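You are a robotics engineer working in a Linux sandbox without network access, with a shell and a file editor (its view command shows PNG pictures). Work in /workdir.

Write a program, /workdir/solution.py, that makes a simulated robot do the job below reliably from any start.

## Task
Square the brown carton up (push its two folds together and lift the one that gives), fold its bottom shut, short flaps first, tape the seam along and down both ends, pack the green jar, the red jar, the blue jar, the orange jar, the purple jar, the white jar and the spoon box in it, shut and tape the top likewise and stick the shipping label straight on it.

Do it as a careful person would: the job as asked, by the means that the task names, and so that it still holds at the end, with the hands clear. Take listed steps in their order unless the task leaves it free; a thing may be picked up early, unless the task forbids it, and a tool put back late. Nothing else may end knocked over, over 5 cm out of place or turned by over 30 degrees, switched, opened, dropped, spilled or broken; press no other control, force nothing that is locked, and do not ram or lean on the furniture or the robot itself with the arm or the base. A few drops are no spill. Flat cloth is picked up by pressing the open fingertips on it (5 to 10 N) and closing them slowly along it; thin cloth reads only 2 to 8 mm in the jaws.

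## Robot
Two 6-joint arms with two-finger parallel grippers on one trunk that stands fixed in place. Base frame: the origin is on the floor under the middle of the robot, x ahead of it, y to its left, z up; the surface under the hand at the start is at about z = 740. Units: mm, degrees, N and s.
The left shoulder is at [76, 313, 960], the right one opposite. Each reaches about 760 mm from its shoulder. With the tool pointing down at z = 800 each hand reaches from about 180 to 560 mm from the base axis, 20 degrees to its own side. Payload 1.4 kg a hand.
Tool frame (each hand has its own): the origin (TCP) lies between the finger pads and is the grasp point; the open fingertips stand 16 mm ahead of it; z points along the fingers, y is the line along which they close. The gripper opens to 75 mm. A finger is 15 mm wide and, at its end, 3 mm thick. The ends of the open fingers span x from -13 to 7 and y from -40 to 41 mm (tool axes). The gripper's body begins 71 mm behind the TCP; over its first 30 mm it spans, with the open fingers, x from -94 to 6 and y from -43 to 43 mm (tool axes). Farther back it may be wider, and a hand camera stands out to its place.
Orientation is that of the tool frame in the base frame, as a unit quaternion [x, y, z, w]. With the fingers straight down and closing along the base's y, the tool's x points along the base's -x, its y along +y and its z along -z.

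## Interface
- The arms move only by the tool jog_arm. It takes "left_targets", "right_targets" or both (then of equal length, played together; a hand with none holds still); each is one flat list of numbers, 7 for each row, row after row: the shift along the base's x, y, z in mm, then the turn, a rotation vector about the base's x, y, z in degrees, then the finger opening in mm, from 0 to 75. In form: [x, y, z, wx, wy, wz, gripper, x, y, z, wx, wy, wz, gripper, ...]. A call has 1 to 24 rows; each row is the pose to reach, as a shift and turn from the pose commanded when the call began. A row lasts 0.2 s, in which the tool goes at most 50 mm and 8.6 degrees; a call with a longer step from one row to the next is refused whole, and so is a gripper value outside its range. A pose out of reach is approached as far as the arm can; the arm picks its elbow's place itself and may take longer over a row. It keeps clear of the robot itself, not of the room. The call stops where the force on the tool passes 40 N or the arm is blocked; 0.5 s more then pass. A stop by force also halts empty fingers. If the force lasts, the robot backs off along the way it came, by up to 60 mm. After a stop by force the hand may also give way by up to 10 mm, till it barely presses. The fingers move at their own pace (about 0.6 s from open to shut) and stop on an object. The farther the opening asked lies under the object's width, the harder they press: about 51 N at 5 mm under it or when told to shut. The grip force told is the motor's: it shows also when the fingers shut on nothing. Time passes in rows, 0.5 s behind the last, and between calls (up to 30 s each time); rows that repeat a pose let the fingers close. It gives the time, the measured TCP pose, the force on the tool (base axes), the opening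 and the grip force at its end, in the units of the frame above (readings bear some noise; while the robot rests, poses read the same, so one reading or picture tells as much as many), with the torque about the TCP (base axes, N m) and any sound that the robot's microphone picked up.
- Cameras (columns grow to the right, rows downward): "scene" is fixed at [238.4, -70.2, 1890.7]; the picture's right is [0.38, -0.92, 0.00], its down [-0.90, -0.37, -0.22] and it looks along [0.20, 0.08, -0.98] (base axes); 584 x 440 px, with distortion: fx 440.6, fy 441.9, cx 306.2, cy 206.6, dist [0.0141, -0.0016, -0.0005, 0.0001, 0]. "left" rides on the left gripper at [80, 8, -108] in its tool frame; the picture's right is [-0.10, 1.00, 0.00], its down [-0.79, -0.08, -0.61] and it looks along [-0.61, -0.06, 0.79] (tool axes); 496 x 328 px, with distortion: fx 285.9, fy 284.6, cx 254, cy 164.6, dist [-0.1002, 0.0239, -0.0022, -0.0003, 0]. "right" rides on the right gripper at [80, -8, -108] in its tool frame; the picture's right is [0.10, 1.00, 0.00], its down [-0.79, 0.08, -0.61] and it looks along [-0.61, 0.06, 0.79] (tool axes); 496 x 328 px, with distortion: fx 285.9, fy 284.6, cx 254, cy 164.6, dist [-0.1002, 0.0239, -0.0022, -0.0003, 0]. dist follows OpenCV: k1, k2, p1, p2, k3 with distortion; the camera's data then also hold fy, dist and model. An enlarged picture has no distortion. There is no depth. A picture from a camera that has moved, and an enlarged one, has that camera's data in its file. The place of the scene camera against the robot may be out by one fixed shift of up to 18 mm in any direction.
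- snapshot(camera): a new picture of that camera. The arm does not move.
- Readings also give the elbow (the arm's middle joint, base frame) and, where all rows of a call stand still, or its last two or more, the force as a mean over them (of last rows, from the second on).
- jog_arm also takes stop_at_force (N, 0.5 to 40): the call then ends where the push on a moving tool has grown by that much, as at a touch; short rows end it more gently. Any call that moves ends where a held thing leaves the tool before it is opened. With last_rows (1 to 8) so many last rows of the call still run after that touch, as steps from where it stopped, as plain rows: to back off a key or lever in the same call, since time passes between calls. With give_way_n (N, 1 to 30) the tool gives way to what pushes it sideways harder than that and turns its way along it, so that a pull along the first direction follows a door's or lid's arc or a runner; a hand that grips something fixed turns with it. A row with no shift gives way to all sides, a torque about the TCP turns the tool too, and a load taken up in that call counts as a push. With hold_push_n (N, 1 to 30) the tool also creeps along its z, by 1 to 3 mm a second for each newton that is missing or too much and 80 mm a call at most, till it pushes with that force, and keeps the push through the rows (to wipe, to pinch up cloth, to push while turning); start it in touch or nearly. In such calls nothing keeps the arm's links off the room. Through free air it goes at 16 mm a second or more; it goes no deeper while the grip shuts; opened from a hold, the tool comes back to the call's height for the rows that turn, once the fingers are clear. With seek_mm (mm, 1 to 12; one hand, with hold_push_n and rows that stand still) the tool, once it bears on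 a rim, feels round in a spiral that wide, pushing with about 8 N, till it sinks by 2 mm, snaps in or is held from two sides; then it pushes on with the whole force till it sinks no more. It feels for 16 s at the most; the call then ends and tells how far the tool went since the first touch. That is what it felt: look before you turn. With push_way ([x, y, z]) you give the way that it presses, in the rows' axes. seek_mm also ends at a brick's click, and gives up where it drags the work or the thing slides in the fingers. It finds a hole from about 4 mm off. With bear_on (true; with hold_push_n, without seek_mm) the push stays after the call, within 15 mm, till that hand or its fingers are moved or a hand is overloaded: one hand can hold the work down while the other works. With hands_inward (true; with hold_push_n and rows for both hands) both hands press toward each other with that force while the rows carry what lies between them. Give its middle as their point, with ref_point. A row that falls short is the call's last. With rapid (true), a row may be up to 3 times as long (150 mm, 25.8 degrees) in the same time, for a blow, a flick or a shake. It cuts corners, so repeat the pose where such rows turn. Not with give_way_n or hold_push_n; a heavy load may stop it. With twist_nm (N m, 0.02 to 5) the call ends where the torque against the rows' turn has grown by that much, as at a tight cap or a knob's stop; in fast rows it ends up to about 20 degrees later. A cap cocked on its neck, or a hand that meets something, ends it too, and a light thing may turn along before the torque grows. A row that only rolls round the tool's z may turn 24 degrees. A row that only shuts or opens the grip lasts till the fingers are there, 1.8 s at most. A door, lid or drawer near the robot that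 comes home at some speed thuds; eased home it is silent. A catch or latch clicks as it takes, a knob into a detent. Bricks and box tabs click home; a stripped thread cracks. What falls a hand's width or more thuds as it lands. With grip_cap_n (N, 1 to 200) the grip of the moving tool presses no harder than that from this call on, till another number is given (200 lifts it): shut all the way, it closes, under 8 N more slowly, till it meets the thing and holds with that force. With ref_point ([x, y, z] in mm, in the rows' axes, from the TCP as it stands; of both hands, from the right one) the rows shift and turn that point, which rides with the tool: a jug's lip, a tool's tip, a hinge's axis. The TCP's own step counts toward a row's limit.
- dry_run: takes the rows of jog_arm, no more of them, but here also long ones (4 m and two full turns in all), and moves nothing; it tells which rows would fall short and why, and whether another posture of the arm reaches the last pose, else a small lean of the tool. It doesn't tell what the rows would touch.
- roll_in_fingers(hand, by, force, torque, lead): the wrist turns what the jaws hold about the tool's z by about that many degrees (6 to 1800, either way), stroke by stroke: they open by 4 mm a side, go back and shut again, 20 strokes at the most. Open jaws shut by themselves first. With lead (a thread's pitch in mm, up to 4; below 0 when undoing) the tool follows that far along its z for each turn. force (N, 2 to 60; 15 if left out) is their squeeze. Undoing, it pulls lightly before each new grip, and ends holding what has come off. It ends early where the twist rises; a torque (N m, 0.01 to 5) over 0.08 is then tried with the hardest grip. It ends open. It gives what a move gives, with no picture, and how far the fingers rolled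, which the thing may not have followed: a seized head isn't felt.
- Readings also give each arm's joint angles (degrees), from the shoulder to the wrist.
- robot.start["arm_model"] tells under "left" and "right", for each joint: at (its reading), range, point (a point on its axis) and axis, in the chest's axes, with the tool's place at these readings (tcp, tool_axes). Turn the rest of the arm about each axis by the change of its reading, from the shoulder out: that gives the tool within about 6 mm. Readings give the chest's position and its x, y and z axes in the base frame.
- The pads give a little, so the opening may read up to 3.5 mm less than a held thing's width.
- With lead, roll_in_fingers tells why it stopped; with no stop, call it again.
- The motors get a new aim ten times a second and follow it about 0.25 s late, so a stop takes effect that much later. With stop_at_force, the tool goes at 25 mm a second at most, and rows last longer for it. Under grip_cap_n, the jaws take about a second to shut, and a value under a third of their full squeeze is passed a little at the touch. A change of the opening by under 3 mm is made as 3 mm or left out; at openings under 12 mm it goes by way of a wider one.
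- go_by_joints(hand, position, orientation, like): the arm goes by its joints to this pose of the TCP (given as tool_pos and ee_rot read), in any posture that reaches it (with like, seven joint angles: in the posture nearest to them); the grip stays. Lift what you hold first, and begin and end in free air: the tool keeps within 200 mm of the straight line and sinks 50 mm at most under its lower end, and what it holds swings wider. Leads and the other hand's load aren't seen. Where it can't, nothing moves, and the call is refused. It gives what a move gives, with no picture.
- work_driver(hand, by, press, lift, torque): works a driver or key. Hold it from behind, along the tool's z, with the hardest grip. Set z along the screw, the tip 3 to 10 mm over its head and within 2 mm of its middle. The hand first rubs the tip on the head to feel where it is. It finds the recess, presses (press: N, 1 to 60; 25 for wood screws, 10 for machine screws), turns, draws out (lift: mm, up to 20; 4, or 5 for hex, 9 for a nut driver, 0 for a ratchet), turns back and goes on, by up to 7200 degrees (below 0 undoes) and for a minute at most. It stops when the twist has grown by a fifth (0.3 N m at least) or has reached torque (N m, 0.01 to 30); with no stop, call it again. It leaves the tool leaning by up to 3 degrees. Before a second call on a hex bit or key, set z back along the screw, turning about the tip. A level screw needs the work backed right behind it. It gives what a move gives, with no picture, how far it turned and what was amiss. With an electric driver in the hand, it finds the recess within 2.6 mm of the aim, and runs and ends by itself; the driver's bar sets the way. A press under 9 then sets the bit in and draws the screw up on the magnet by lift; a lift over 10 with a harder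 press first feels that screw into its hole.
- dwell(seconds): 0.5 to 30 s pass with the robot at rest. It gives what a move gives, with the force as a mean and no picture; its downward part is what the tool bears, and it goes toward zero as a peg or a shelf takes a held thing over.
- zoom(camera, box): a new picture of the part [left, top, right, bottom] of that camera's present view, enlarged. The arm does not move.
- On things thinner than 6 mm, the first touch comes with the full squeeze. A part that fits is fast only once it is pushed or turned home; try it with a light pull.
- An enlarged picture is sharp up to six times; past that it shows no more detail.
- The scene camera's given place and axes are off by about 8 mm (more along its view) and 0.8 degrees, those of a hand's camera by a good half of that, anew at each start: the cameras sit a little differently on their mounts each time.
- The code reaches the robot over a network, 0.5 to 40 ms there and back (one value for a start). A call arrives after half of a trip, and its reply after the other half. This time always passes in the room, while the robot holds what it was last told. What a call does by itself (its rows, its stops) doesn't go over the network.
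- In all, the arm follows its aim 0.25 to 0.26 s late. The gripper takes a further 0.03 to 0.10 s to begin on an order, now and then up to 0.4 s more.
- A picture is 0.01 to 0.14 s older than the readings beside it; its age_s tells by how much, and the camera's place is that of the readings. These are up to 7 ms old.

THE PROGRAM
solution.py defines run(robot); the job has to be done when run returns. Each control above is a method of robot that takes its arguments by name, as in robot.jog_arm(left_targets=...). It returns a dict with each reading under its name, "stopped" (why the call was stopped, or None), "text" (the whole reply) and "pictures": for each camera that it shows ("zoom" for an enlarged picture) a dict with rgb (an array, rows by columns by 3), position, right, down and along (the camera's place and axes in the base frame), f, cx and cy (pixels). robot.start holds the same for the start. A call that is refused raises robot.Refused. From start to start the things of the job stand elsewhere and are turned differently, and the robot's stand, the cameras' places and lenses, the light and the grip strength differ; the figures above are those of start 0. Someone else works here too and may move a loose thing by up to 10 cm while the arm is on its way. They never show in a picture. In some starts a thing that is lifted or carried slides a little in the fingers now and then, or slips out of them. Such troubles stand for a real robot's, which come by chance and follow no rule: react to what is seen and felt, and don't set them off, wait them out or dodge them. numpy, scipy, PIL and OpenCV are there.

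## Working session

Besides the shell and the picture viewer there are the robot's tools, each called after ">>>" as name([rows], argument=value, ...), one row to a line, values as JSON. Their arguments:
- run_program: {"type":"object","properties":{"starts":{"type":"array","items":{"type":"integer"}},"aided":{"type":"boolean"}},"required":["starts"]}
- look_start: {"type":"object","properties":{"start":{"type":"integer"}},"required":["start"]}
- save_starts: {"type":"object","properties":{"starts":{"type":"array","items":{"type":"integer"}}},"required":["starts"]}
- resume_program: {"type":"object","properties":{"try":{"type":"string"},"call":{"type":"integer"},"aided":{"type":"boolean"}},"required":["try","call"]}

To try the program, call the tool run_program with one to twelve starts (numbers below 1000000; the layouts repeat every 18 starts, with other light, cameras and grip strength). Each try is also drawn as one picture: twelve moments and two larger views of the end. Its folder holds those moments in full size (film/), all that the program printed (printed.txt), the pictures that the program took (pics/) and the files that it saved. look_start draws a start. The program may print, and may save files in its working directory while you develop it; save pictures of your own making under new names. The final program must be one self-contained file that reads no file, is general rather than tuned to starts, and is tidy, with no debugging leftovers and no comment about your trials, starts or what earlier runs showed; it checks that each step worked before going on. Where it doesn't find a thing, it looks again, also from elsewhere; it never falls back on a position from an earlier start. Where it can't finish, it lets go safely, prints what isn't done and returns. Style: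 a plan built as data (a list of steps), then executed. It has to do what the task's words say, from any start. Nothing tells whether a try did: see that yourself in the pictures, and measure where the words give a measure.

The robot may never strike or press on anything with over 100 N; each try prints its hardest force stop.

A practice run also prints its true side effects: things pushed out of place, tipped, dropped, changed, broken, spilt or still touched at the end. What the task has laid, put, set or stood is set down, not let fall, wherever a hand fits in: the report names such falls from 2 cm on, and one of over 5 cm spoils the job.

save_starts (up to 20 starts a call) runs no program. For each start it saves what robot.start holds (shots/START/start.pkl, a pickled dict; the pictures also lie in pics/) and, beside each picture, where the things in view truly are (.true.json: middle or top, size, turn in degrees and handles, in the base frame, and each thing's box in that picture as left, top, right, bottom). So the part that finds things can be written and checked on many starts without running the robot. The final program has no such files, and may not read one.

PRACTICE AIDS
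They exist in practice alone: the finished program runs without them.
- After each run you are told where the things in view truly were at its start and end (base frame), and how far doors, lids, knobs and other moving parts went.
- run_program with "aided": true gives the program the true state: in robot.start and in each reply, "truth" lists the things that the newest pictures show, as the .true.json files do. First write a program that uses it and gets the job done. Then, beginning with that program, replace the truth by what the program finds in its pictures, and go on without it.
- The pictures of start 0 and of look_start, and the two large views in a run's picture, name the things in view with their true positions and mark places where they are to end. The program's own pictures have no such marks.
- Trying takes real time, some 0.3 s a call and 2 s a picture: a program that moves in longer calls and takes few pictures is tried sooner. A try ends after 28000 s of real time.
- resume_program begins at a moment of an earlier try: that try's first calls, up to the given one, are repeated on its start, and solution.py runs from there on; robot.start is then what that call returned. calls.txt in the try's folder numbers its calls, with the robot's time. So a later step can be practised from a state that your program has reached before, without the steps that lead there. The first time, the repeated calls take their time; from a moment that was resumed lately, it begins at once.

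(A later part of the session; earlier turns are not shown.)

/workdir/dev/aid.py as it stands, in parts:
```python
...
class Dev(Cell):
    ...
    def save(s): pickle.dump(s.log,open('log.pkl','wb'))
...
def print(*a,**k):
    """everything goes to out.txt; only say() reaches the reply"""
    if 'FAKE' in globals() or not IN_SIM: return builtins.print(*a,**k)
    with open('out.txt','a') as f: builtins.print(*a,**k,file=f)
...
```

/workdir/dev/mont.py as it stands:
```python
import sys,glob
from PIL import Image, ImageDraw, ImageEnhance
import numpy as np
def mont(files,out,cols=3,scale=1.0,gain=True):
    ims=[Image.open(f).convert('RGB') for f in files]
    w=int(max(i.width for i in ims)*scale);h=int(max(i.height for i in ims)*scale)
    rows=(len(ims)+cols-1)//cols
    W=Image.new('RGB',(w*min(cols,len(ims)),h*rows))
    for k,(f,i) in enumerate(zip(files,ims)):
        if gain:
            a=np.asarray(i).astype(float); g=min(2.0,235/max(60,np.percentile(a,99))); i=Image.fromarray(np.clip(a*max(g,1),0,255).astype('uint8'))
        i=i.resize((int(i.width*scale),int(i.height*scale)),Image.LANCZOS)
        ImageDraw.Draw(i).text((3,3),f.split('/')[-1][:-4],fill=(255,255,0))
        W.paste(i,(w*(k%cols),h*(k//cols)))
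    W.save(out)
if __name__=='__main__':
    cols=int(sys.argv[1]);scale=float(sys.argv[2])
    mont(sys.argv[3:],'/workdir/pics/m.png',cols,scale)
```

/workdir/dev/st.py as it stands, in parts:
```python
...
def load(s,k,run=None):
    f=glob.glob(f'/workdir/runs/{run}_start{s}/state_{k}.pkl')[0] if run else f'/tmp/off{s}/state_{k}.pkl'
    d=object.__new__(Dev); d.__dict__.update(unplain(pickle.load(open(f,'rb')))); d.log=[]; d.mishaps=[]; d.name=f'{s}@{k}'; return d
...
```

View /workdir/pics/m1.png

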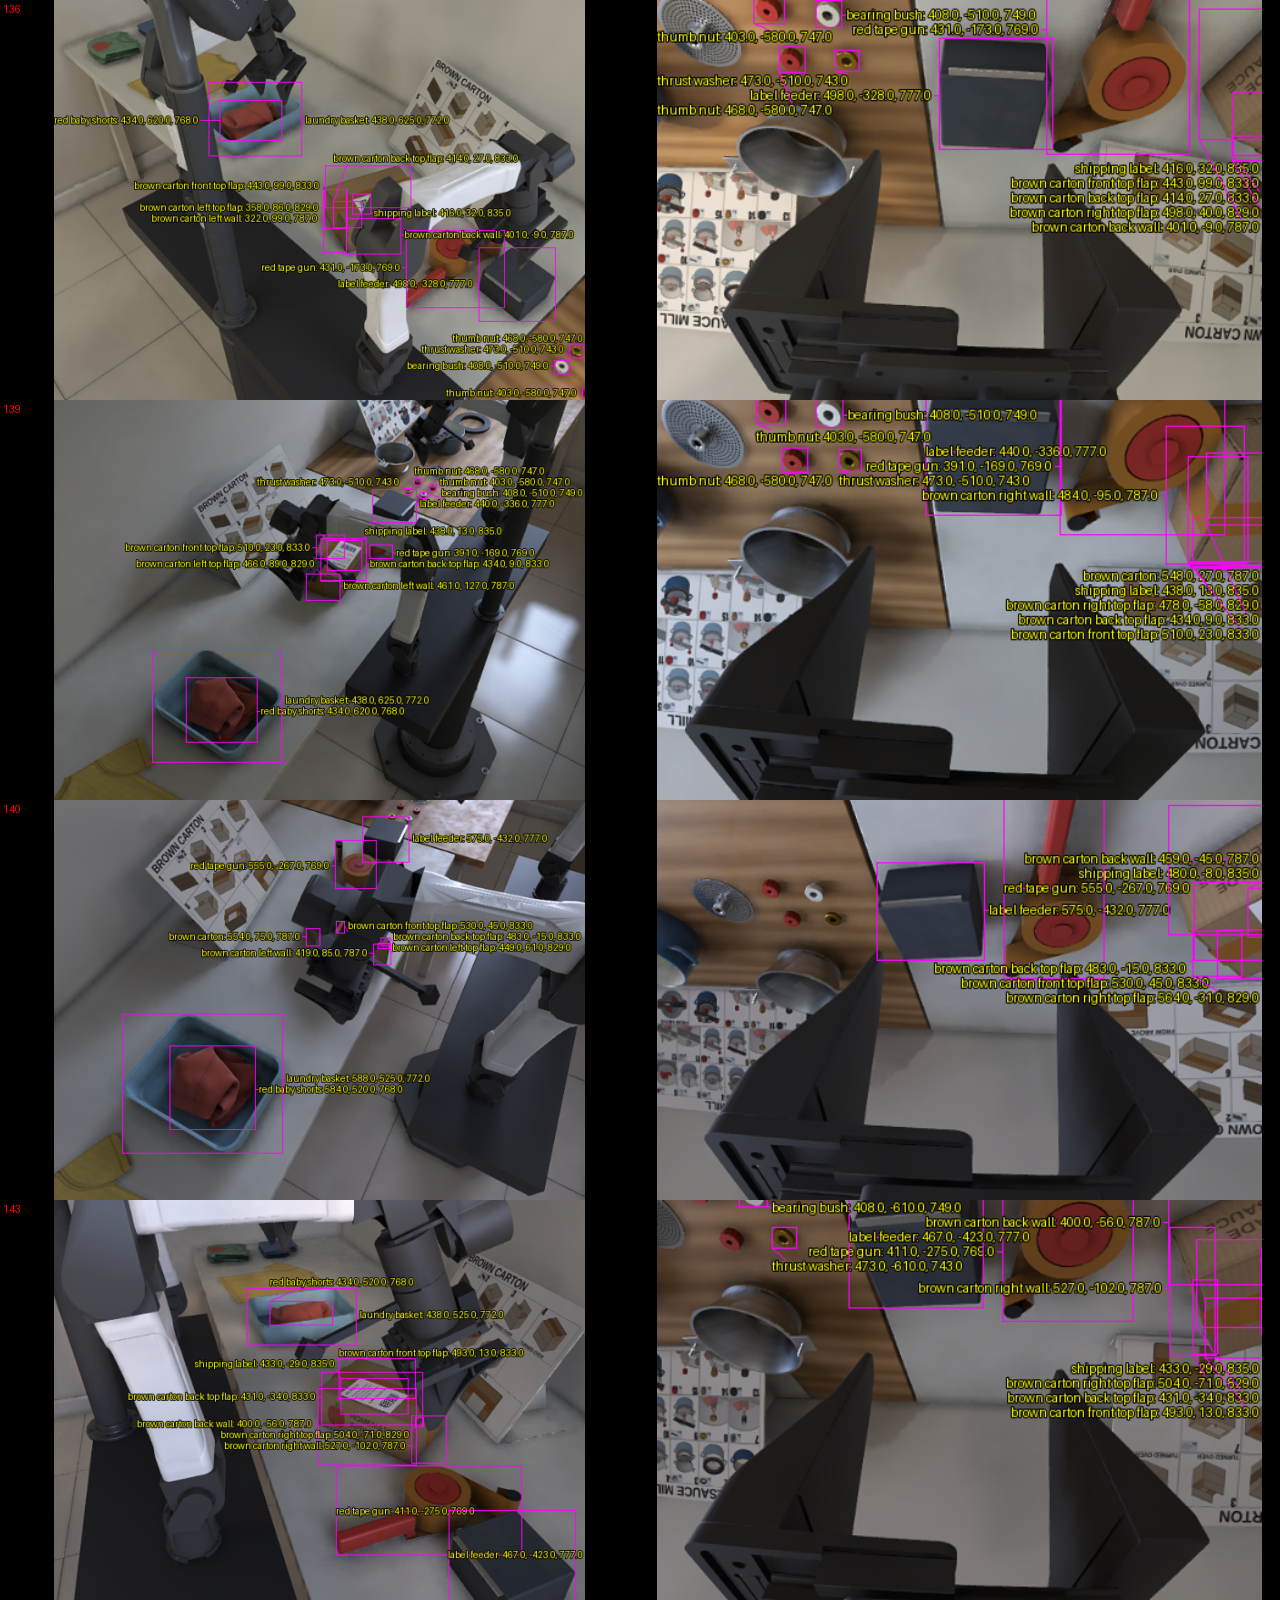

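```bash
cd /workdir; python3 - <<'E'
import glob,json,re
import numpy as np
from PIL import Image, ImageDraw
ends={126:(444,-118),129:(417,18),130:(450,-62),131:(457,-84),134:(434,-39),135:(485,2),136:(428,63),139:(472,16),140:(506,15),141:None,143:(462,-10)}
rows=[]
for s,c in ends.items():
    fs=sorted(glob.glob(f'runs/075_start{s}/pics/*.json'),key=lambda f:int(f.split('/')[-1].split('_')[0]))
    out=[]
    for f in fs[-45:]:
        j=json.load(open(f))
        if 'scene' in f: out.append(f.split('/')[-1][:-5]); continue
        p=np.array(j['position']);a=np.array(j['along'])
        t=(830-p[2])/a[2]
        out.append(f.split('/')[-1][:-5]+str(np.round(p).astype(int).tolist()).replace(' ',''))
    print(s,*out[-22:]);print()
E
grep -n "def tape_shows" -A28 src/*.py
```

```text
126 871_scene 878_scene 881_left[136,139,1175] 885_right[223,-201,1136] 889_right[274,-365,1066] 892_right[463,-361,1130] 896_right[440,-459,966] 901_scene 946_scene 949_left[243,229,1151] 953_right[188,-211,1160] 957_right[550,-470,1109] 960_right[553,-224,1044] 968_scene 990_scene 993_left[245,231,1149] 997_right[190,-209,1161] 1001_right[275,-364,1068] 1004_right[510,-377,1084] 1008_right[403,-567,945] 1019_right[443,-380,1082] 1022_right[416,-541,1030]

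129 921_scene 928_scene 931_left[158,239,1125] 935_right[204,-162,1178] 939_right[215,-255,1086] 942_right[130,-114,1036] 946_right[263,-245,963] 951_scene 995_scene 998_left[161,239,1102] 1002_right[114,-96,1220] 1006_right[207,-341,1105] 1009_right[418,-254,1102] 1018_scene 1036_scene 1039_left[161,237,1101] 1043_right[117,-98,1221] 1047_right[209,-244,1084] 1050_right[128,-105,1037] 1054_right[295,-350,945] 1065_right[310,-165,1088] 1068_right[283,-328,1034]

130 892_scene 899_scene 902_left[268,230,1121] 906_right[235,-235,1182] 910_right[255,-337,1067] 913_right[455,-258,1130] 917_right[433,-354,962] 922_scene 962_scene 965_left[242,283,1151] 969_right[415,-242,1213] 973_right[414,-333,1046] 976_right[564,-478,1092] 984_scene 1004_scene 1007_left[243,281,1151] 1011_right[416,-244,1213] 1015_right[258,-337,1065] 1018_right[459,-256,1128] 1022_right[394,-460,946] 1033_right[433,-278,1078] 1036_right[469,-93,1030]

131 917_scene 924_scene 927_left[149,176,1175] 931_right[213,-169,1183] 935_right[285,-355,1070] 938_right[186,-532,961] 942_right[459,-458,960] 947_scene 991_scene 994_left[150,177,1151] 998_right[214,-167,1159] 1002_right[319,-500,1048] 1005_right[573,-463,1100] 1012_scene 1037_scene 1040_left[152,179,1152] 1044_right[215,-166,1160] 1048_right[286,-356,1071] 1051_right[188,-533,960] 1055_right[413,-566,949] 1066_right[452,-374,1086] 1069_right[419,-536,1026]

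134 823_scene 830_scene 833_left[179,180,1124] 837_right[228,-215,1183] 841_right[233,-343,1109] 844_right[287,-184,1032] 848_right[346,-353,962] 853_scene 893_scene 896_left[130,226,1151] 900_right[326,-221,1284] 904_right[457,-376,1165] 907_right[332,-270,998] 916_scene 934_scene 937_left[134,227,1150] 941_right[226,-209,1159] 945_right[239,-337,1108] 948_right[292,-176,1032] 952_right[311,-455,947] 963_right[342,-271,1084] 966_right[312,-434,1030]

135 829_scene 836_scene 839_left[222,218,1122] 843_right[376,-180,1312] 847_right[278,-217,1081] 850_right[245,-403,1022] 854_right[301,-251,969] 859_scene 910_scene 913_left[175,261,1150] 917_right[232,-202,1222] 921_right[355,-331,1103] 924_right[580,-396,1112] 931_scene 949_scene 952_left[175,262,1150] 956_right[178,-106,1224] 960_right[280,-217,1080] 963_right[247,-402,1021] 967_right[254,-350,941] 978_right[361,-172,1080] 981_right[339,-333,1031]

136 922_scene 929_scene 932_left[390,129,1207] 936_right[216,-106,1189] 940_right[287,-224,1078] 943_right[226,-415,990] 947_right[341,-248,965] 952_scene 994_scene 997_left[170,285,1096] 1001_right[218,-104,1166] 1005_right[258,-320,1102] 1008_right[483,-264,1111] 1015_scene 1033_scene 1036_left[172,285,1098] 1040_right[216,-100,1166] 1044_right[286,-230,1080] 1047_right[230,-416,988] 1051_right[321,-354,946] 1062_right[365,-176,1087] 1065_right[206,-88,999]

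139 1177_scene 1180_left[194,149,1151] 1184_right[253,-188,1163] 1188_scene 1195_scene 1198_left[292,289,1096] 1202_right[284,3,1218] 1206_scene 1213_scene 1216_left[326,249,1156] 1220_right[354,-177,1284] 1224_right[200,-330,1100] 1227_right[414,-404,1107] 1234_scene 1254_scene 1257_left[324,249,1156] 1261_right[251,-153,1157] 1265_right[217,-219,1080] 1268_right[156,-407,987] 1272_right[287,-344,944] 1283_right[325,-172,1087] 1286_right[425,-114,1085]

140 969_scene 972_left[193,256,1147] 976_right[213,-109,1229] 980_scene 987_scene 990_left[190,276,1147] 994_right[211,-91,1226] 998_scene 1005_scene 1008_left[190,275,1147] 1012_right[211,-91,1227] 1016_right[414,-432,1140] 1019_right[388,-273,1005] 1028_scene 1044_scene 1047_left[192,273,1148] 1051_right[213,-94,1228] 1055_right[316,-305,1066] 1058_right[262,-452,987] 1062_right[403,-442,941] 1073_right[498,-273,1086] 1076_right[469,-109,1028]

141 919_scene 927_scene 930_left[152,199,1178] 934_right[207,-153,1184] 938_right[280,-449,1066] 941_right[314,-286,1030] 945_right[376,-457,959] 950_scene 992_scene 995_left[151,202,1153] 999_right[205,-153,1160] 1003_right[339,-417,1046] 1006_right[575,-478,1020] 1014_scene 1036_scene 1039_left[152,200,1152] 1043_right[207,-152,1160] 1047_right[288,-405,1064] 1050_right[449,-500,1081] 1054_right[286,-533,946] 1065_right[439,-370,1082] 1068_right[470,-187,1028]

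143 869_right[202,-274,1111] 872_right[196,-441,1036] 876_right[313,-354,969] 881_scene 926_scene 929_left[344,222,1285] 933_right[355,-165,1276] 937_scene 944_scene 947_left[284,276,1102] 951_right[308,-296,1220] 955_right[363,-340,1086] 958_right[387,-566,1136] 965_scene 981_scene 984_left[289,281,1101] 988_right[284,-17,1215] 992_right[202,-274,1115] 995_right[200,-443,1036] 999_right[286,-460,941] 1010_right[353,-277,1081] 1013_right[324,-438,1025]

src/n_tape.py:227:def tape_shows(cell):
src/n_tape.py-228-    """Whether the last views show a strip that lies on both flaps all along the seam."""
src/n_tape.py-229-    grid, shown = at(lid(cell.box), vec(np.arange(-100, 101, 10)[:, None], vec(-47, -11, 11, 47), 0)), False
src/n_tape.py-230-    for view in (cell.scene, *cell.views):
src/n_tape.py-231-        brown, clear = view.sample(view.tints(), grid)[..., :2].sum(-1), view.sample(view.clear, grid) > 0.99
src/n_tape.py-232-        shown = shown | (brown[:, 1:3] - brown[:, ::3] > 0.25) & clear[:, 1:3] & clear[:, ::3]
src/n_tape.py-233-    print('tape shows', shown.mean(0) * 100)  #dbg
src/n_tape.py-234-    return shown.mean(0).min() > 0.7
src/n_tape.py-235-
src/n_tape.py-236-
```

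```bash
cd /workdir; python3 - <<'E'
import glob,json,re
import numpy as np
from PIL import Image, ImageDraw
P={126:(993,997,1004),129:(1039,1043,1047),130:(1007,1011,1036),131:(1040,1044,1048),134:(937,941,948),135:(952,956,960),136:(1036,1040,1065),139:(1257,1261,1286),140:(1047,1051,1076),141:(1039,1043,1068),143:(984,988,1010)}
W=Image.new('RGB',(6*330,6*250))
k=0
for s,ns in P.items():
    for n in ns:
        f=glob.glob(f'runs/075_start{s}/pics/{n}_*.png')[0]
        im=Image.open(f).convert('RGB')
        if k%3<2: im=im.crop((120,0,390,205))
        im=im.resize((330,250),Image.LANCZOS)
        a=np.asarray(im).astype(float); a=np.clip(a*min(2.2,245/np.percentile(a,99)),0,255)
        im=Image.fromarray(a.astype('uint8'))
        ImageDraw.Draw(im).text((3,3),f'{s} {n}',fill=(255,0,0))
        W.paste(im,(330*(k%6),250*(k//6)));k+=1
W.save('pics/m.png')
E
```

```text
(no output)
```

View /workdir/pics/m.png

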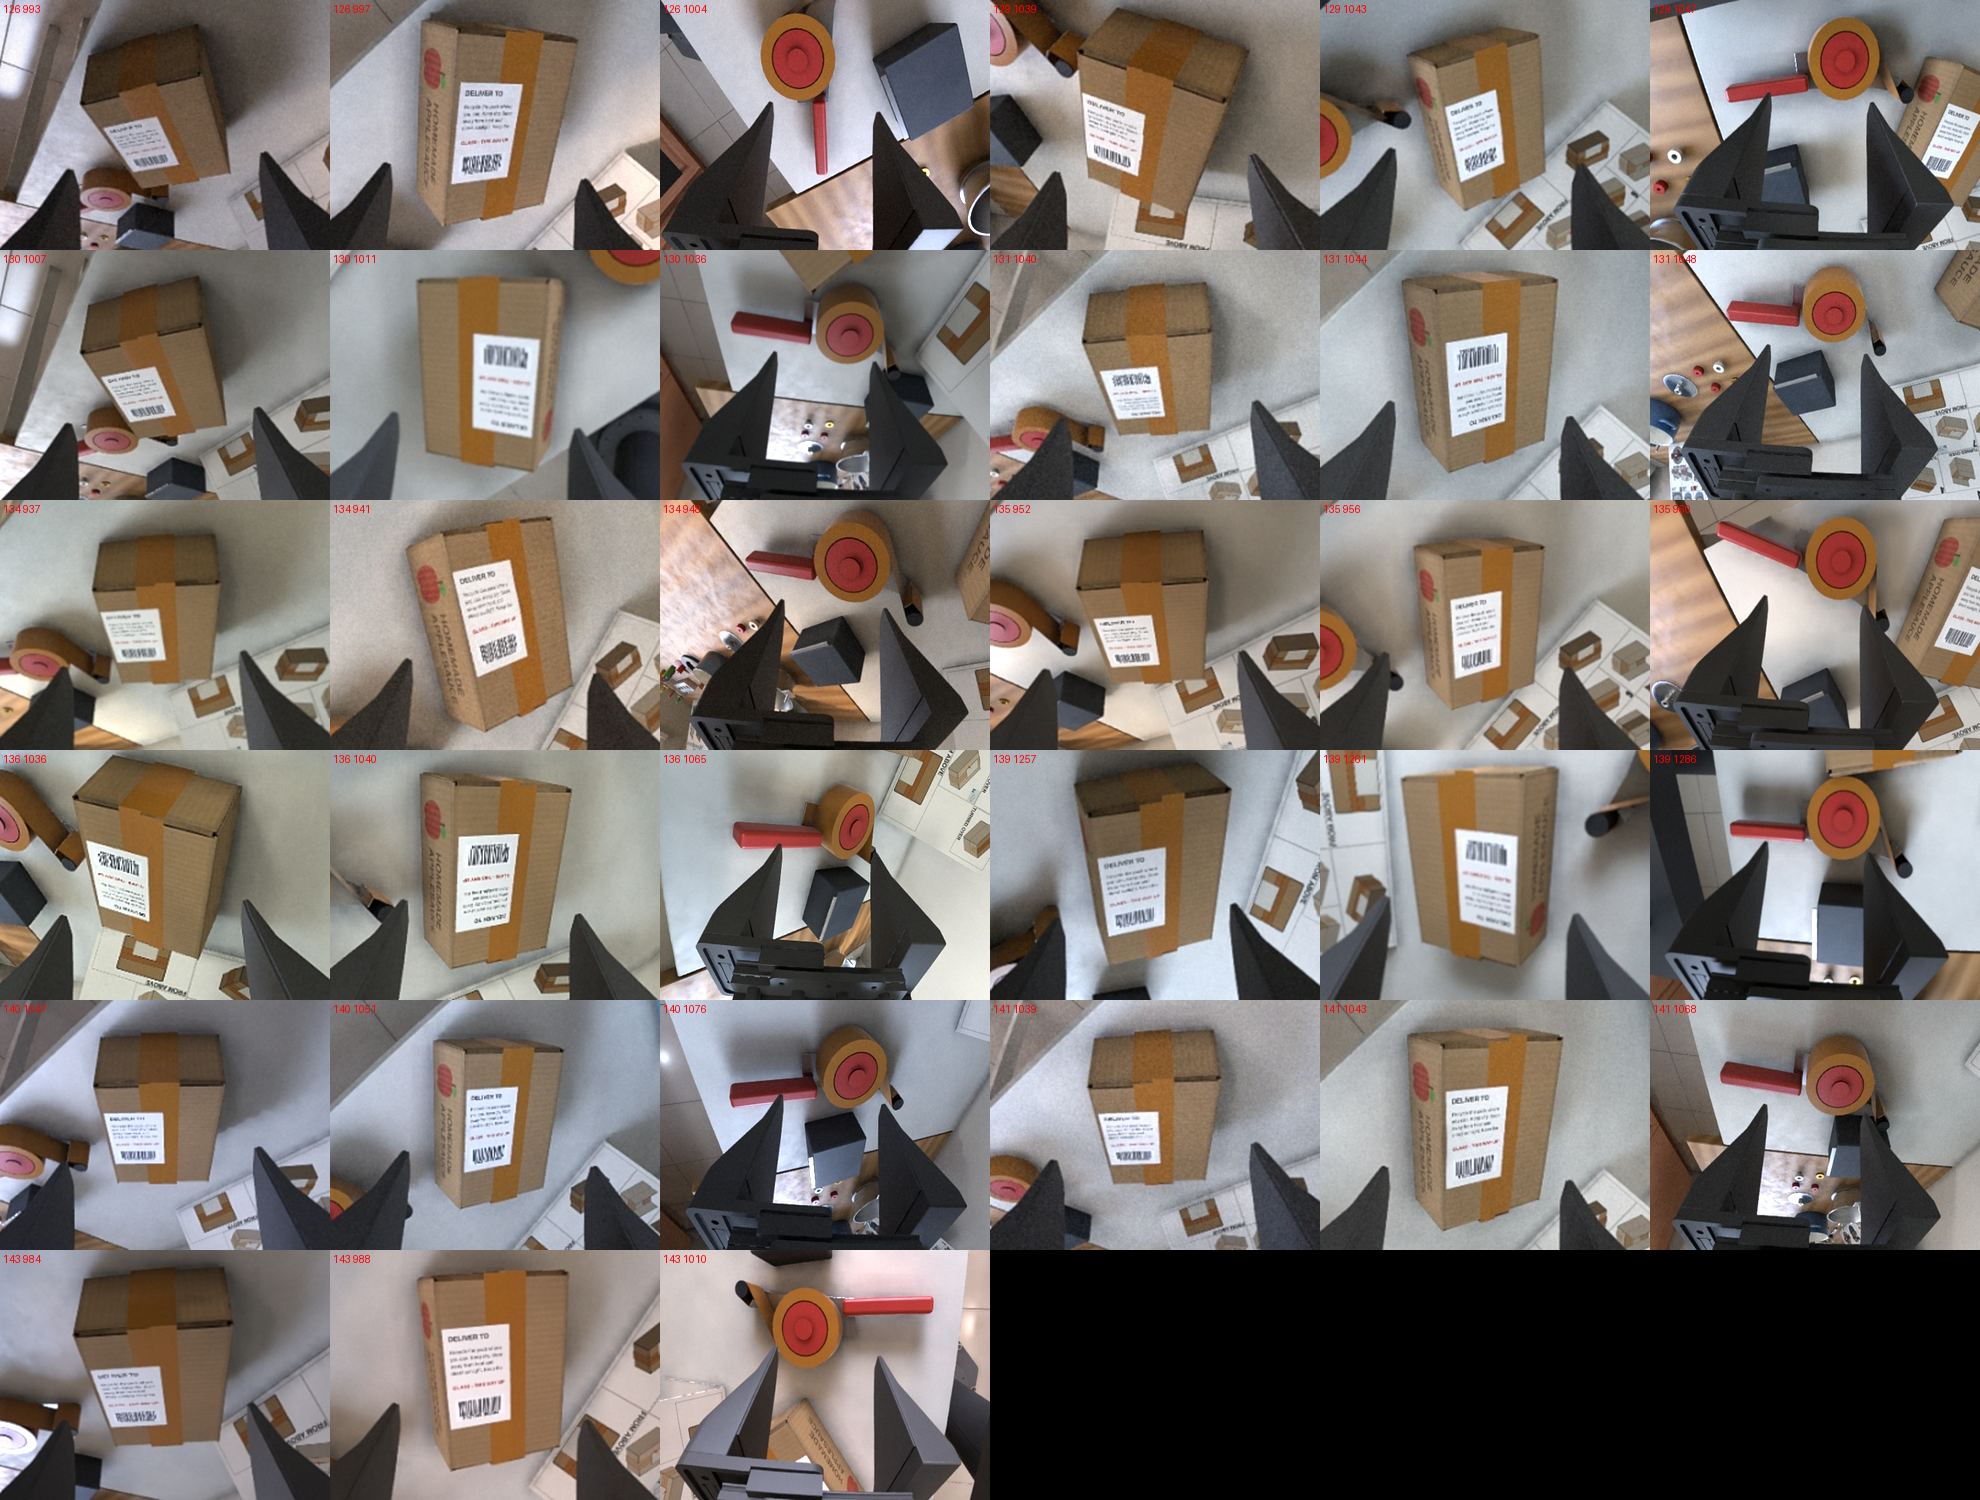

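```bash
cd /workdir; cat src/o_pack.py; cat dev/lp.py; cat dev/raw.py
```

```text
# ---------------------------------------------------------------------------------------------
# Packing. An item's frame lies in the middle of its foot.
# ---------------------------------------------------------------------------------------------

SPOON_BOX = 'spoon box'
ITEMS = ('green jar', 'red jar', 'blue jar', 'orange jar', 'purple jar', 'white jar', SPOON_BOX)
JAR_RADIUS, JAR_HEIGHT, SPOON_SIZE = 24, 56, vec(115, 34, 32)
FLOOR = -SHORT_WALL / 2
SPOON_BOX_GRIP = 25
# Where each item is lowered into the box and where it is pushed toward, x toward the left hand.
PATTERN = (((60, 10), (88, 27)), ((45, -20), (88, -27)), ((5, 15), (42, 27)), ((-5, -20), (42, -27)),
           ((-38, 15), (-7, 27)), ((-52, -20), (-7, -27)), ((-80, 0), (-67, 0)))


def item_solids(name, pose):
    if name == SPOON_BOX:
        return [block(pose, SPOON_SIZE * vec(-0.5, -0.5, 0), SPOON_SIZE * vec(0.5, 0.5, 1))]
    return [drum(pose, JAR_RADIUS, JAR_HEIGHT)]


def item_balls(name):
    if name == SPOON_BOX:
        return vec(np.linspace(-42, 42, 5), 0, 17, 17)
    return vec(0, 0, vec(24, 36), 24)


def item_width(name):
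    return SPOON_SIZE[1] if name == SPOON_BOX else 2 * JAR_RADIUS


def item_height(name):
    return SPOON_SIZE[2] if name == SPOON_BOX else JAR_HEIGHT


Hold = namedtuple('Hold', 'lean offset depth')


def item_grasp(name, hold, tilt=0):
    """The tool's pose on an item: leaning, off its middle, the pads this deep under its top."""
    return (shift(-hold.offset, 0, item_height(name) - hold.depth) @ rot(X, tilt) @ rot(Y, -hold.lean) @ DOWN
            @ shift(0, 0, 8 - TIP))


def packing_holds(name):
    if name == SPOON_BOX:
        return [Hold(lean, offset, 5) for lean in (-8, 0, 8, 16) for offset in (20, 32, 44)]
    return [Hold(lean, 0, 10) for lean in (-16, -8, 0, 8, 16, 24)]


def moving_holds(name, pose):
    if name == SPOON_BOX:
        return [Hold(lean, offset, 13) for lean in (0, 15, -15, 30, 45) for offset in (0, -35, 35)]
    if lies(pose):
        return [Hold(lean, 0, 12) for lean in (52, 58, 63, -45, 90, -90)]
    return [Hold(lean, 0, 18 - lean / 6) for lean in (0, 15, -15, 30, 42, 52, 58, 63)]


def item_spins(name):
    return range(0, 360, 180 if name == SPOON_BOX else 15)


def item_in_sight(cell, hand, name, pose, tools):
    """Whether the hand's camera has a free line to an item's top from these poses of the tool."""
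    return sight_room(cell, hand, place(tools @ cell.arms[hand].mount), at(pose, item_height(name) * Z), name) > 15


def table_options(cell, hand, name, pose, hold, taking=True):
    """Ways down to an item's place on the table, and back up. The jaws straighten a skew spoon box."""
    slack = (0, -12, 12, -25, 25) if name == SPOON_BOX and taking else (0,)
    c = choices(spin=item_spins(name), opening=(75, item_width(name) + 14), slant=(0, 0.6), skew=slack,
                tilt=slack if hold.depth > 10 else (0,))
    away = unit((place(pose) - WORK) * (X + Y))
    lifts = shift(vec(85, 45, 15, 0)[:, None] * (Z + c.slant[..., None] * away))
    offset = shift(-hold.offset, 0, 0)
    poses = lifts @ pose @ rot(Z, c.spin) @ offset @ rot(Z, c.skew) @ inv(offset) @ item_grasp(name, hold, c.tilt)
    own = gap(carried(lifts[:, :2] @ pose, item_balls(name)), cell.solids('table', name)).min(-1)
    hidden = ~item_in_sight(cell, hand, name, pose, poses[:, 0])
    cost = (75 - c.opening) / 60 * (1 + np.abs(c.skew)) + (np.abs(c.skew) + np.abs(c.tilt)) / 40 + c.slant / 4
    return cell.options(hand, poses, c.opening, np.where(own > 0, cost.ravel() + hidden / 8, np.inf), without=[name])


def reach_merit(cell, name):
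    """The merit of getting hold of an item once those before it are packed; the right hand would have to hand it on."""
    then, record = cell.supposed(ITEMS[:ITEMS.index(name)]), -np.inf
    for hand, hold in itertools.product(HANDS, moving_holds(name, cell.poses[name])):
        if record < FAIR:
            for option in table_options(then, hand, name, cell.poses[name], hold)[:1]:
                record = max(record, min(option.merit, FAIR) - (hand == 'right'))
    return record + 1


def movable(cell):
    """The goods on the table that a hand can get hold of, the nearest to the work first."""
    return [name for name in loose(cell) if any(table_options(cell, hand, name, cell.poses[name], hold)
                                                for hand in HANDS for hold in moving_holds(name, cell.poses[name]))]


def floor(box):
    """The frame in the middle of the box's floor, x toward the left hand."""
    return box @ rot(Z, 90 * sides_by_hand(box, SHORT_FLAPS)['left']) @ shift(0, 0, FLOOR)


def planned_seat(name):
    """Where an item should come to stand on the box's floor, which is a little short of where it is pushed toward."""
    x, y = PATTERN[ITEMS.index(name)][1]
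    return shift(x - 3.5, y, 0) @ rot(Z, 90)


def packed_pose(cell, name):
    return floor(cell.box) @ cell.packed.get(name, planned_seat(name))


def pack_options(cell, name, hold):
    """Ways for the left hand to lower an item into the box and slide it to its place, nudging its neighbours along."""
    c = choices(spin=item_spins(name), tilt=(0, -9, 9), back=(0, -8, 12, 25))
    (x, y), end = PATTERN[ITEMS.index(name)]
    stops = np.array([(60, 0, 175), (x, y / 2, 100), (x, y, 50), (x, y, 6), (*end, 6),
                      (*end, 2 * (name == SPOON_BOX)), (*end, 30), (end[0], 0, 90), (60, 0, 150)])
    stops = stops + vec(-c.back * np.isin(range(9), (1, 2, 3)), 0, np.abs(c.tilt) / 3)
    poses = floor(cell.box) @ shift(stops) @ rot(Z, 90 + c.spin) @ item_grasp(name, hold, c.tilt)
    packed = ITEMS[:ITEMS.index(name)]
    inside = [solid for other in packed for solid in item_solids(other, packed_pose(cell, other))]
    nudged = [solid for other in packed for solid in item_solids(other, floor(cell.box) @ shift(3.5, 0, 0) @ planned_seat(other))]
    around = cell.solids('table', name, *packed)
    fingers = carried(poses, finger_balls(item_width(name)))
    own = carried(poses @ inv(item_grasp(name, hold)), item_balls(name))
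    free = np.min([gap(carried(poses, HAND_BODY), around + inside).min(-1) + 3, gap(fingers, around).min(-1) + 5,
                   gap(fingers[:, 3], inside) + 3, gap(own[:, 2:4], around + inside).min(-1) + 1], 0)
    nudge = np.maximum(0, -np.minimum(gap(fingers[:, 5], nudged), 2 * gap(own[:, 5], nudged)))
    merits = merit(joint_room(cell.arms['left'].joints_for(poses)).min(-1), 2 * free) - nudge / 20
    merits = merits - np.ravel(np.abs(c.tilt) / 25 + np.abs(c.back) / 100)
    return [Option(merits[n], n, poses[n], 0) for n in np.argsort(-merits)[:1] if np.isfinite(merits[n])]


def last_look(cell, hand, name, hold, tool):
    """How far an item stands off its place, seen from the hand or else from above; None if it seems to be gone."""
    pose = cell.poses[name]
    if hold.lean < 35 and item_in_sight(cell, hand, name, pose, tool[None]):
        found = item_search(cell, name)([take_view(cell, hand)], pose, 12)
        print('item check', found.sure, place(found.pose - pose))  #dbg
        return place(found.pose - pose) if found.sure and norm(place(found.pose - pose)) < 8 else None
    found = item_search(cell, name)([overview(cell)], pose)
    print('item check above', found.sure, place(found.pose - pose))  #dbg
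    return None if found.sure and norm(place(found.pose - pose)) > 18 else 0 * Z


def take_item(cell, hand, name, hold, option):
    """Picks an item up. A doubt about its place is not raised again once a closer look has cleared it."""
    pose, way = cell.poses[name], option.way
    cell.travel(hand, way[0], option.opening[0])
    if norm(cell.doubted.pop(name, 0 * Z) - place(pose)) > 6:
        off = last_look(cell, hand, name, hold, way[0])
        if off is None:
            cell.doubted[name] = place(pose)
            raise Trouble(f'the {name} is no longer where it was')
        way = shift(off / 2) @ way
    pick_up(cell, hand, Load(name, way, option.opening[0], item_grasp(name, hold), item_width(name), 1.2, 0 * Z,
                             item_balls(name), SPOON_BOX_GRIP if name == SPOON_BOX else FULL_GRIP))


def bare_spots(cell, name):
    """Places of the table for an item, and their costs: it is best away from the work and near the left hand."""
    c = choices(x=range(180, 660, 25), y=range(-300, 600, 25), yaw=range(0, 180, 45 if name == SPOON_BOX else 180))
    spots = on_table(c.x, c.y, c.yaw)[:, 0]
    room = gap(carried(spots, item_balls(name)), cell.solids('table', name))
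    costs = (np.abs(norm((place(spots) - BASE['left'])[:, :2]) - 340) / 120 - np.minimum(room, 60) / 25
             + np.maximum(0, 330 - norm(place(spots) - WORK)) / 70)
    usable = (room > 20) & (cell.inside_table(place(spots)) > 36)
    return spots[usable], costs[usable] / 3


def move_item(cell, name, suits):
    """Stands an item on a bare place of the table whose pose `suits`.

    A fallen jar that points the wrong way to be stood up is only laid down the right way round.
    """
    pose, takes, plans, (spots, costs) = cell.poses[name], [], [], bare_spots(cell, name)
    for hand in HANDS:
        takes += sorted(((take.merit - abs(hold.lean) / 150, hand, hold, take) for hold in moving_holds(name, pose)
                         for take in table_options(cell, hand, name, pose, hold)[:1]), reverse=True)[:3]
    expect(takes, f'the {name} is out of reach', NoRoom)
    if all(abs(hold.lean) == 90 for _, _, hold, _ in takes):
        spots, suits = spots @ rot(Z, 120) @ shift(-JAR_HEIGHT / 2, 0, JAR_RADIUS) @ rot(Y, 90), lies
    for spot, _ in varied(spots, costs):
        score, plan = top((weakest(score, put.merit), (hand, hold, take, put)) for score, hand, hold, take in takes
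                          for put in table_options(cell, hand, name, spot, hold, taking=False)[:1])
        if plan and suits(spot):
            plans.append((score, plan))
        if len(plans) == 3 or top(plans)[0] > GOOD:
            break
    hand, hold, take, put = best(*plans)
    print('move', name, hand, hold, take.merit.round(2), put.merit.round(2), I(place(put.way[-1])))  #dbg
    take_item(cell, hand, name, hold, take)
    cell.travel(hand, put.way[0])
    put_down(cell, hand, put.way, put.opening[0], put.way[-2::-1])
    cell.go_home(hand)
    find_item(cell, name)


def packing_ways(cell, name):
    """The ways into the box for an item, each with its hold, the best first."""
    puts = [(hold, option) for hold in packing_holds(name) for option in pack_options(cell, name, hold)]
    return sorted(puts, key=lambda put: -put[1].merit)[:6]


def plan_pick(cell, name, pose, puts):
    """The best way to take an item from this pose so that it can go in by one of the ways `puts`."""
    return top((weakest(put.merit, take.merit), (hold, take, put))
               for hold, put in puts for take in table_options(cell, 'left', name, pose, hold)[:1])


def pack_item(cell, name):
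    """Puts an item in its place in the box, first setting it nearer if need be."""
    puts = packing_ways(cell, name)
    expect(puts, f'there is no room in the carton for the {name}')
    wanted = min(FAIR, puts[0][1].merit - 0.3)
    for _ in range(1 + lies(cell.poses[name])):
        if plan_pick(cell, name, cell.poses[name], puts)[0] < wanted:
            move_item(cell, name, lambda pose: plan_pick(cell, name, pose, puts)[0] > wanted)
    hold, take, put = best(plan_pick(cell, name, cell.poses[name], puts))
    print('pack', name, hold, take.merit.round(2), put.merit.round(2))  #dbg
    take_item(cell, 'left', name, hold, take)
    cell.travel('left', put.way[0])
    expect_unmoved(cell)
    put_down(cell, 'left', put.way[:6], item_width(name) + 5, put.way[6:], slack=20)
    cell.go_home('left')


def shows_packed(cell, name):
    """Whether the last views show the item's colour at its place in the box."""
    colour = 'yellow' if name == SPOON_BOX else name.split()[0]
    return colour_share(cell, colour, packed_pose(cell, name) @ shift(0, 0, item_height(name)), 18, 18) > 0.3


def follow_packed(cell):
    """Notes where in the box the last views show the jars."""
    for name in set(cell.packed) - {SPOON_BOX}:
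        found = [item_search(cell, name)([view], packed_pose(cell, name), 25) for view in cell.views]
        seats = [place(inv(floor(cell.box)) @ pose) for pose, sure, *_ in found if sure]
        if seats:
            cell.packed[name] = shift(np.mean(seats, 0))


"""lp.py RUN_start n0 n1: lists the pictures"""
import sys,glob,json,numpy as np
for f in sorted(glob.glob(f'/workdir/runs/{sys.argv[1]}/pics/*.json'),key=lambda f:int(f.split('/')[-1].split('_')[0])):
    n=int(f.split('/')[-1].split('_')[0])
    if int(sys.argv[2])<=n<=int(sys.argv[3]):
        j=json.load(open(f)); p=np.array(j['position']); a=np.array(j['along']); h=p+a*(790-p[2])/a[2]
        print(f.split('/')[-1][:-5], '' if 'scene' in f else f'{p[2]:.0f}@{h[0]:.0f},{h[1]:.0f}',end=' | ')
print()
"""views from the pictures of a final-build try (poses as read, not corrected)"""
import sys,json,glob; sys.path.insert(0,'/workdir/dev'); sys.path.insert(0,'/workdir')
from st import *
from PIL import Image
import builtins; P=builtins.print
def raw(run,name,d):
    pic=json.load(open(f'/workdir/runs/{run}/pics/{name}.json')); pic['rgb']=np.array(Image.open(f'/workdir/runs/{run}/pics/{name}.png').convert('RGB'))
    v=View(pic); hand=name.split('_')[1]
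    if hand!='scene': v.clear=np.float32(d.arms[hand].sight.clear)
    return v
def show(v,solids=(),col=(0,255,0)):
    im=np.ascontiguousarray(v.rgb[...,::-1]).copy()
    for s in solids: cv2.polylines(im,[cv2.convexHull(np.int32(v.project(corners(s))))],True,col,1)
    return im
```

```bash
cd /workdir; cat src/l_handle.py; sed -n 290,460p src/g_find.py
```

```text
# ---------------------------------------------------------------------------------------------
# Picking things up and setting them down
# ---------------------------------------------------------------------------------------------

def holds_on(arm):
    return -6 - arm.load.width / 8 < arm.width - arm.load.width < 6


def pick_up(cell, hand, load):
    """From the start of the load's way, goes down it, grips and comes up again."""
    arm = cell.arms[hand]
    cell.move(speed=15, hold=1, **{hand: map(Aim, load.way[1:])})
    if abs(cell.grip(hand, 0, load.grip) - load.width) > 6:
        cell.grip(hand, load.opening)
        raise Trouble(f'the hand missed the {load.name}')
    arm.load = load
    cell.handled.add(load.name)
    cell.lost.discard(load.name)
    del cell.things[load.name]
    cell.move(speed=14, **{hand: map(Aim, load.way[::-1])})
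    held_rep(cell, hand, 'lifted')  #dbg


def put_down(cell, hand, way, opening, way_out, slack=42):
    """From the start of a way, goes down it till the load stands, which may have slid down by as much as `slack`."""
    arm, load = cell.arms[hand], cell.arms[hand].load
    held_rep(cell, hand, 'carried')  #dbg
    high = (place(way - way[-1])[:, 2] > 30).sum()
    cell.move(speed=18, hold=1, **{hand: map(Aim, way[1:high])})
    cell.move(speed=5, hold=1, stop_at_force=22, **{hand: map(Aim, way[high:])})
    cell.st('down', [hand])  #dbg
    expect(holds_on(arm), f'the {load.name} slipped out of the hand')
    expect(norm(place(arm.pose - way[-1])) < slack, f'something is in the way of the {load.name}')
    arm.load = NO_LOAD
    cell.grip(hand, opening)
    cell.set_thing(load.name, way[-1] @ inv(load.grasp))
    cell.move(speed=15, grip_cap_n=FULL_GRIP, **{hand: map(Aim, way_out)})


def put_back(cell, hand):
    """Sets the load down where it was taken, or, if it has been lost, notes where to look for it."""
    arm, load = cell.arms[hand], cell.arms[hand].load
    if holds_on(arm):
        cell.travel(hand, load.way[0])
        put_down(cell, hand, load.way, load.opening, load.way[-2::-1])
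    else:
        taken, lost = (pose @ inv(load.grasp) for pose in (load.way[-1], arm.pose))
        cell.set_thing(load.name, moved(taken, *place(lost - taken)[:2], wrap(heading(lost) - heading(taken))))
        cell.lost.add(load.name)
        arm.load = NO_LOAD


def box_search(cell):
    """A search for the box near a pose, by its colour and its edges. It may be a little out of square."""
    def shape(near, x, y, yaw, skew, *bends):
        box = moved(near, x, y, yaw) @ (np.eye(4) + sin(skew)[..., None, None] * np.outer((1, 0, 0, 0), (0, 1, 0, 0)))
        inside = Solid(box @ rot(X, 90), vec(LONG, SHORT_WALL, SHORT) / 2)
        return [*box_solids(box, [*map(np.add, bends, cell.upper)], cell.lower), inside], []

    def search(views, near, reach=110):
        parts = partial(shape, near), in_front(cell, 'carton')
        patch = Outline(views, 'card', *parts)
        frame = Wireframe(plainness, views, 'card in glare', *parts, vec(0, 0, 0, 1, *[0.04] * 4))
        numbers = patch.fit(around(reach, 22, (-24, -12, 0, 12, 24), 5), [12, 12, 6, 0, 0, 0, 0, 0], 2)
        numbers = frame.fit(numbers + around(8, 4, (-2, 0, 2), 5), [3, 3, 2, 2, 0, 0, 0, 0], 2)
        for _ in range(2):
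            for side in range(4 * free):
                tries = np.tile(numbers, (38, 1))
                tries[1:, 4 + side] = np.arange(-80, 101, 5) - cell.upper[side]
                numbers = frame.fit(tries, [0], 0)
            numbers = frame.fit(numbers[None], [4, 4, 2, 2] + [4 * free] * 4, 4)
        borne, in_sight = frame.rims(numbers[None])
        support = borne.sum() / (in_sight.sum() + 200)
        print(f'<box {support:.2f} skew {numbers[3]:.0f}>', end='')  #dbg
        return Found(moved(near, *numbers[:3]), support > 0.38, numbers[3:] + (0, *cell.upper), frame.worth(numbers[None])[0])

    free, loose_flap, shut_flap = cell.upper != SHUT, (1, 1, 1, 0.5), (0, 0.5, 0.5, 0.5)
    plainness = ([loose_flap if free else shut_flap] * 4 + [(0, 0.5, 0.5, 0)] * 4
                 + [loose_flap if cell.lower != SHUT else shut_flap] * 4 + [(0, 0, 0, 0)])
    return search


def find_box(cell):
    """Finds the box and the angles of its upper flaps.

    It is also looked for in the states `or_else`, in case it did not follow the hands.
    """
    def search(views, near):
        finds = [(box_search(state)(views, shift(place(near - state.box) * (X + Y)) @ state.box), state)
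                 for state in states]
        found, state = max(finds, key=lambda find: find[0].agreement * (1.11 if find[1] is cell else 1))
        return found._replace(more=(found.more[1:], state))

    states = [cell, *(state for state in cell.or_else if state.upper != cell.upper or state.box is not cell.box)]
    cell.scene = overview(cell)
    found = locate(cell, 'carton', search, cell.box, HANDS, 400)
    seen, state = found.more
    print('seen', I(seen), end='')  #dbg
    cell.lower, cell.bottom_up, cell.or_else = state.lower, state.bottom_up, []
    cell.set_box(found.pose, np.where(np.abs(seen - state.upper) > 7, seen, state.upper))
    follow_goods(cell)


def gun_search(cell):
    def red_parts(gun):
        return [block(gun, (-58, -9.5, -13), (70, 9.5, 13)), drum(gun @ shift(128.7, 27.5, 24.5), 36, 1)], []
    return outline_search(cell, GUN, 'red', red_parts, range(-30, 31, 15))


def find_gun(cell):
    cell.set_thing(GUN, locate(cell, GUN, gun_search(cell), cell.poses[GUN], ['right'] * 2, 320).pose)
    if GUN not in cell.handled:
        cell.gun_home = cell.poses[GUN]


def label_search(cell):
    def feeder_round_label(label):
        return [block(label, (-24, -57, -LABEL_LEVEL), (84, 57, -1))], [label_solid(label)]
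    return outline_search(cell, FEEDER, 'slate', feeder_round_label, range(-30, 31, 15))


def find_label(cell):
    cell.set_thing(FEEDER, locate(cell, FEEDER, label_search(cell), cell.poses[FEEDER], ['right'] * 2, 250).pose)


def scan_goods(cell):
    """Views of all the table where the goods may be, and the middle of that part."""
    low, high = np.maximum(cell.table[0], cell.table[1] - 740), cell.table[1]
    region = on_table(*(low + high) / 2)
    points = plane_grid(region, *(high - low) / 2, 30).reshape(-1, 3)
    bare = gap(np.c_[points, 0 * points[:, 0]][:, None], cell.solids('table', 'unknown', *ITEMS)) > 15
    views = scan(cell, 'left', points[bare] + JAR_HEIGHT * Z, 8)
    cell.go_home('left')
    return views, region


def find_item(cell, name):
    search, hands = item_search(cell, name), ['left'] * (1 + may_lie(cell, name))
    try:
        cell.set_thing(name, locate(cell, name, search, cell.poses[name], hands, 260).pose)
    except NotSeen:
        cell.set_thing(name, search(*scan_goods(cell), 380).pose)
        cell.set_thing(name, locate(cell, name, search, cell.poses[name], hands, 260).pose)


def loose(cell):
    """The goods that stand on the table, the nearest to the work first."""
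    return sorted(set(ITEMS) & set(cell.things), key=lambda name: norm(place(cell.poses[name]) - WORK))


def follow_goods(cell):
    """Follows up those goods that the last view from above shows at a new place."""
    for name in loose(cell):
        found = item_search(cell, name)([cell.scene], cell.poses[name])
        if found.sure and norm(place(found.pose - cell.poses[name])) > 18:
            print('watch', name, I(place(found.pose - cell.poses[name])))  #dbg
            cell.set_thing(name, found.pose)
            find_item(cell, name)


def colour_share(cell, colour, frame, half_x, half_y):
    """The largest share of a level patch that one of the last views shows in this colour."""
    grid = plane_grid(frame, half_x, half_y, 3)
    return max((view.sample(likeness(view.tints(), colour) * view.clear, grid) > 0.3).mean()
               for view in (cell.scene, *cell.views))


def expect_unmoved(cell):
    """The last look before touching the carton: no card may show where there was none before."""
    before, now = cell.scene, overview(cell)
    was_card = ndimage.binary_fill_holes(grown(np.uint8(likeness(before.tints(), 'card') > -0.3), 2))
    now.hide(map(corners, in_front(cell, 'carton')), 4)
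    near = grown(now.covered([cell.points('carton')]), 45) * now.clear * before.clear
    strayed = ndimage.binary_opening((likeness(now.tints(), 'card') * near > 0.3) & ~was_card)
    print('strayed', strayed.sum(), end=' ')  #dbg
    expect(strayed.sum() < 60, 'the carton has been moved')
```

```bash
cd /workdir; python3 dev/lp.py 075_start139 780 1080; head -3 runs/075_start139/calls.txt
```

```text
784_scene  | 790_scene  | 793_left 1215@383,-6 | 797_right 1186@575,442 | 801_left 1025@519,377 | 805_left 978@565,399 | 810_scene  | 816_scene  | 819_left 1215@382,-7 | 823_right 1186@578,446 | 827_left 1015@491,355 | 831_left 975@508,434 | 835_left 972@563,398 | 840_scene  | 846_scene  | 849_left 1215@382,-6 | 853_right 1187@580,450 | 857_left 1017@611,431 | 861_left 952@662,354 | 869_scene  | 872_left 1214@383,-4 | 876_right 1185@576,450 | 880_left 1018@616,433 | 884_left 1018@616,434 | 888_left 951@661,354 | 896_scene  | 899_left 1215@383,-7 | 903_right 1185@578,443 | 907_left 1044@632,309 | 911_scene  | 918_scene  | 921_left 1214@309,20 | 925_right 1201@516,86 | 929_left 1006@629,318 | 933_left 952@663,351 | 941_scene  | 944_left 1213@313,20 | 948_right 1200@518,85 | 952_left 1004@626,317 | 956_left 1007@633,317 | 960_left 952@664,351 | 968_scene  | 971_left 1213@314,19 | 975_right 1200@519,85 | 979_left 1006@630,318 | 983_left 1006@633,316 | 987_left 954@666,350 | 999_left 1005@444,411 | 1003_left 973@393,420 | 1008_scene  | 1014_scene  | 1017_left 1213@313,22 | 1021_right 1201@519,86 | 1025_scene  | 1030_scene  | 1033_left 1214@314,20 | 1037_right 1201@520,87 | 1041_scene  | 1053_scene  | 1056_left 1214@314,19 | 1060_right 1200@519,84 | 1064_scene  | 1070_scene  | 1073_left 1201@315,25 | 1077_right 1189@512,80 | 
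1 3.1 s jog_arm
2 4.7 s jog_arm
3 7.0 s jog_arm
```

```bash
cd /workdir; d=runs/075_start139/pics; python3 dev/mont.py 4 0.9 $d/801_left.png $d/805_left.png $d/827_left.png $d/835_left.png $d/857_left.png $d/861_left.png $d/880_left.png $d/888_left.png $d/907_left.png $d/929_left.png $d/933_left.png $d/952_left.png $d/960_left.png $d/979_left.png $d/987_left.png $d/999_left.png
```

```text
(no output)
```

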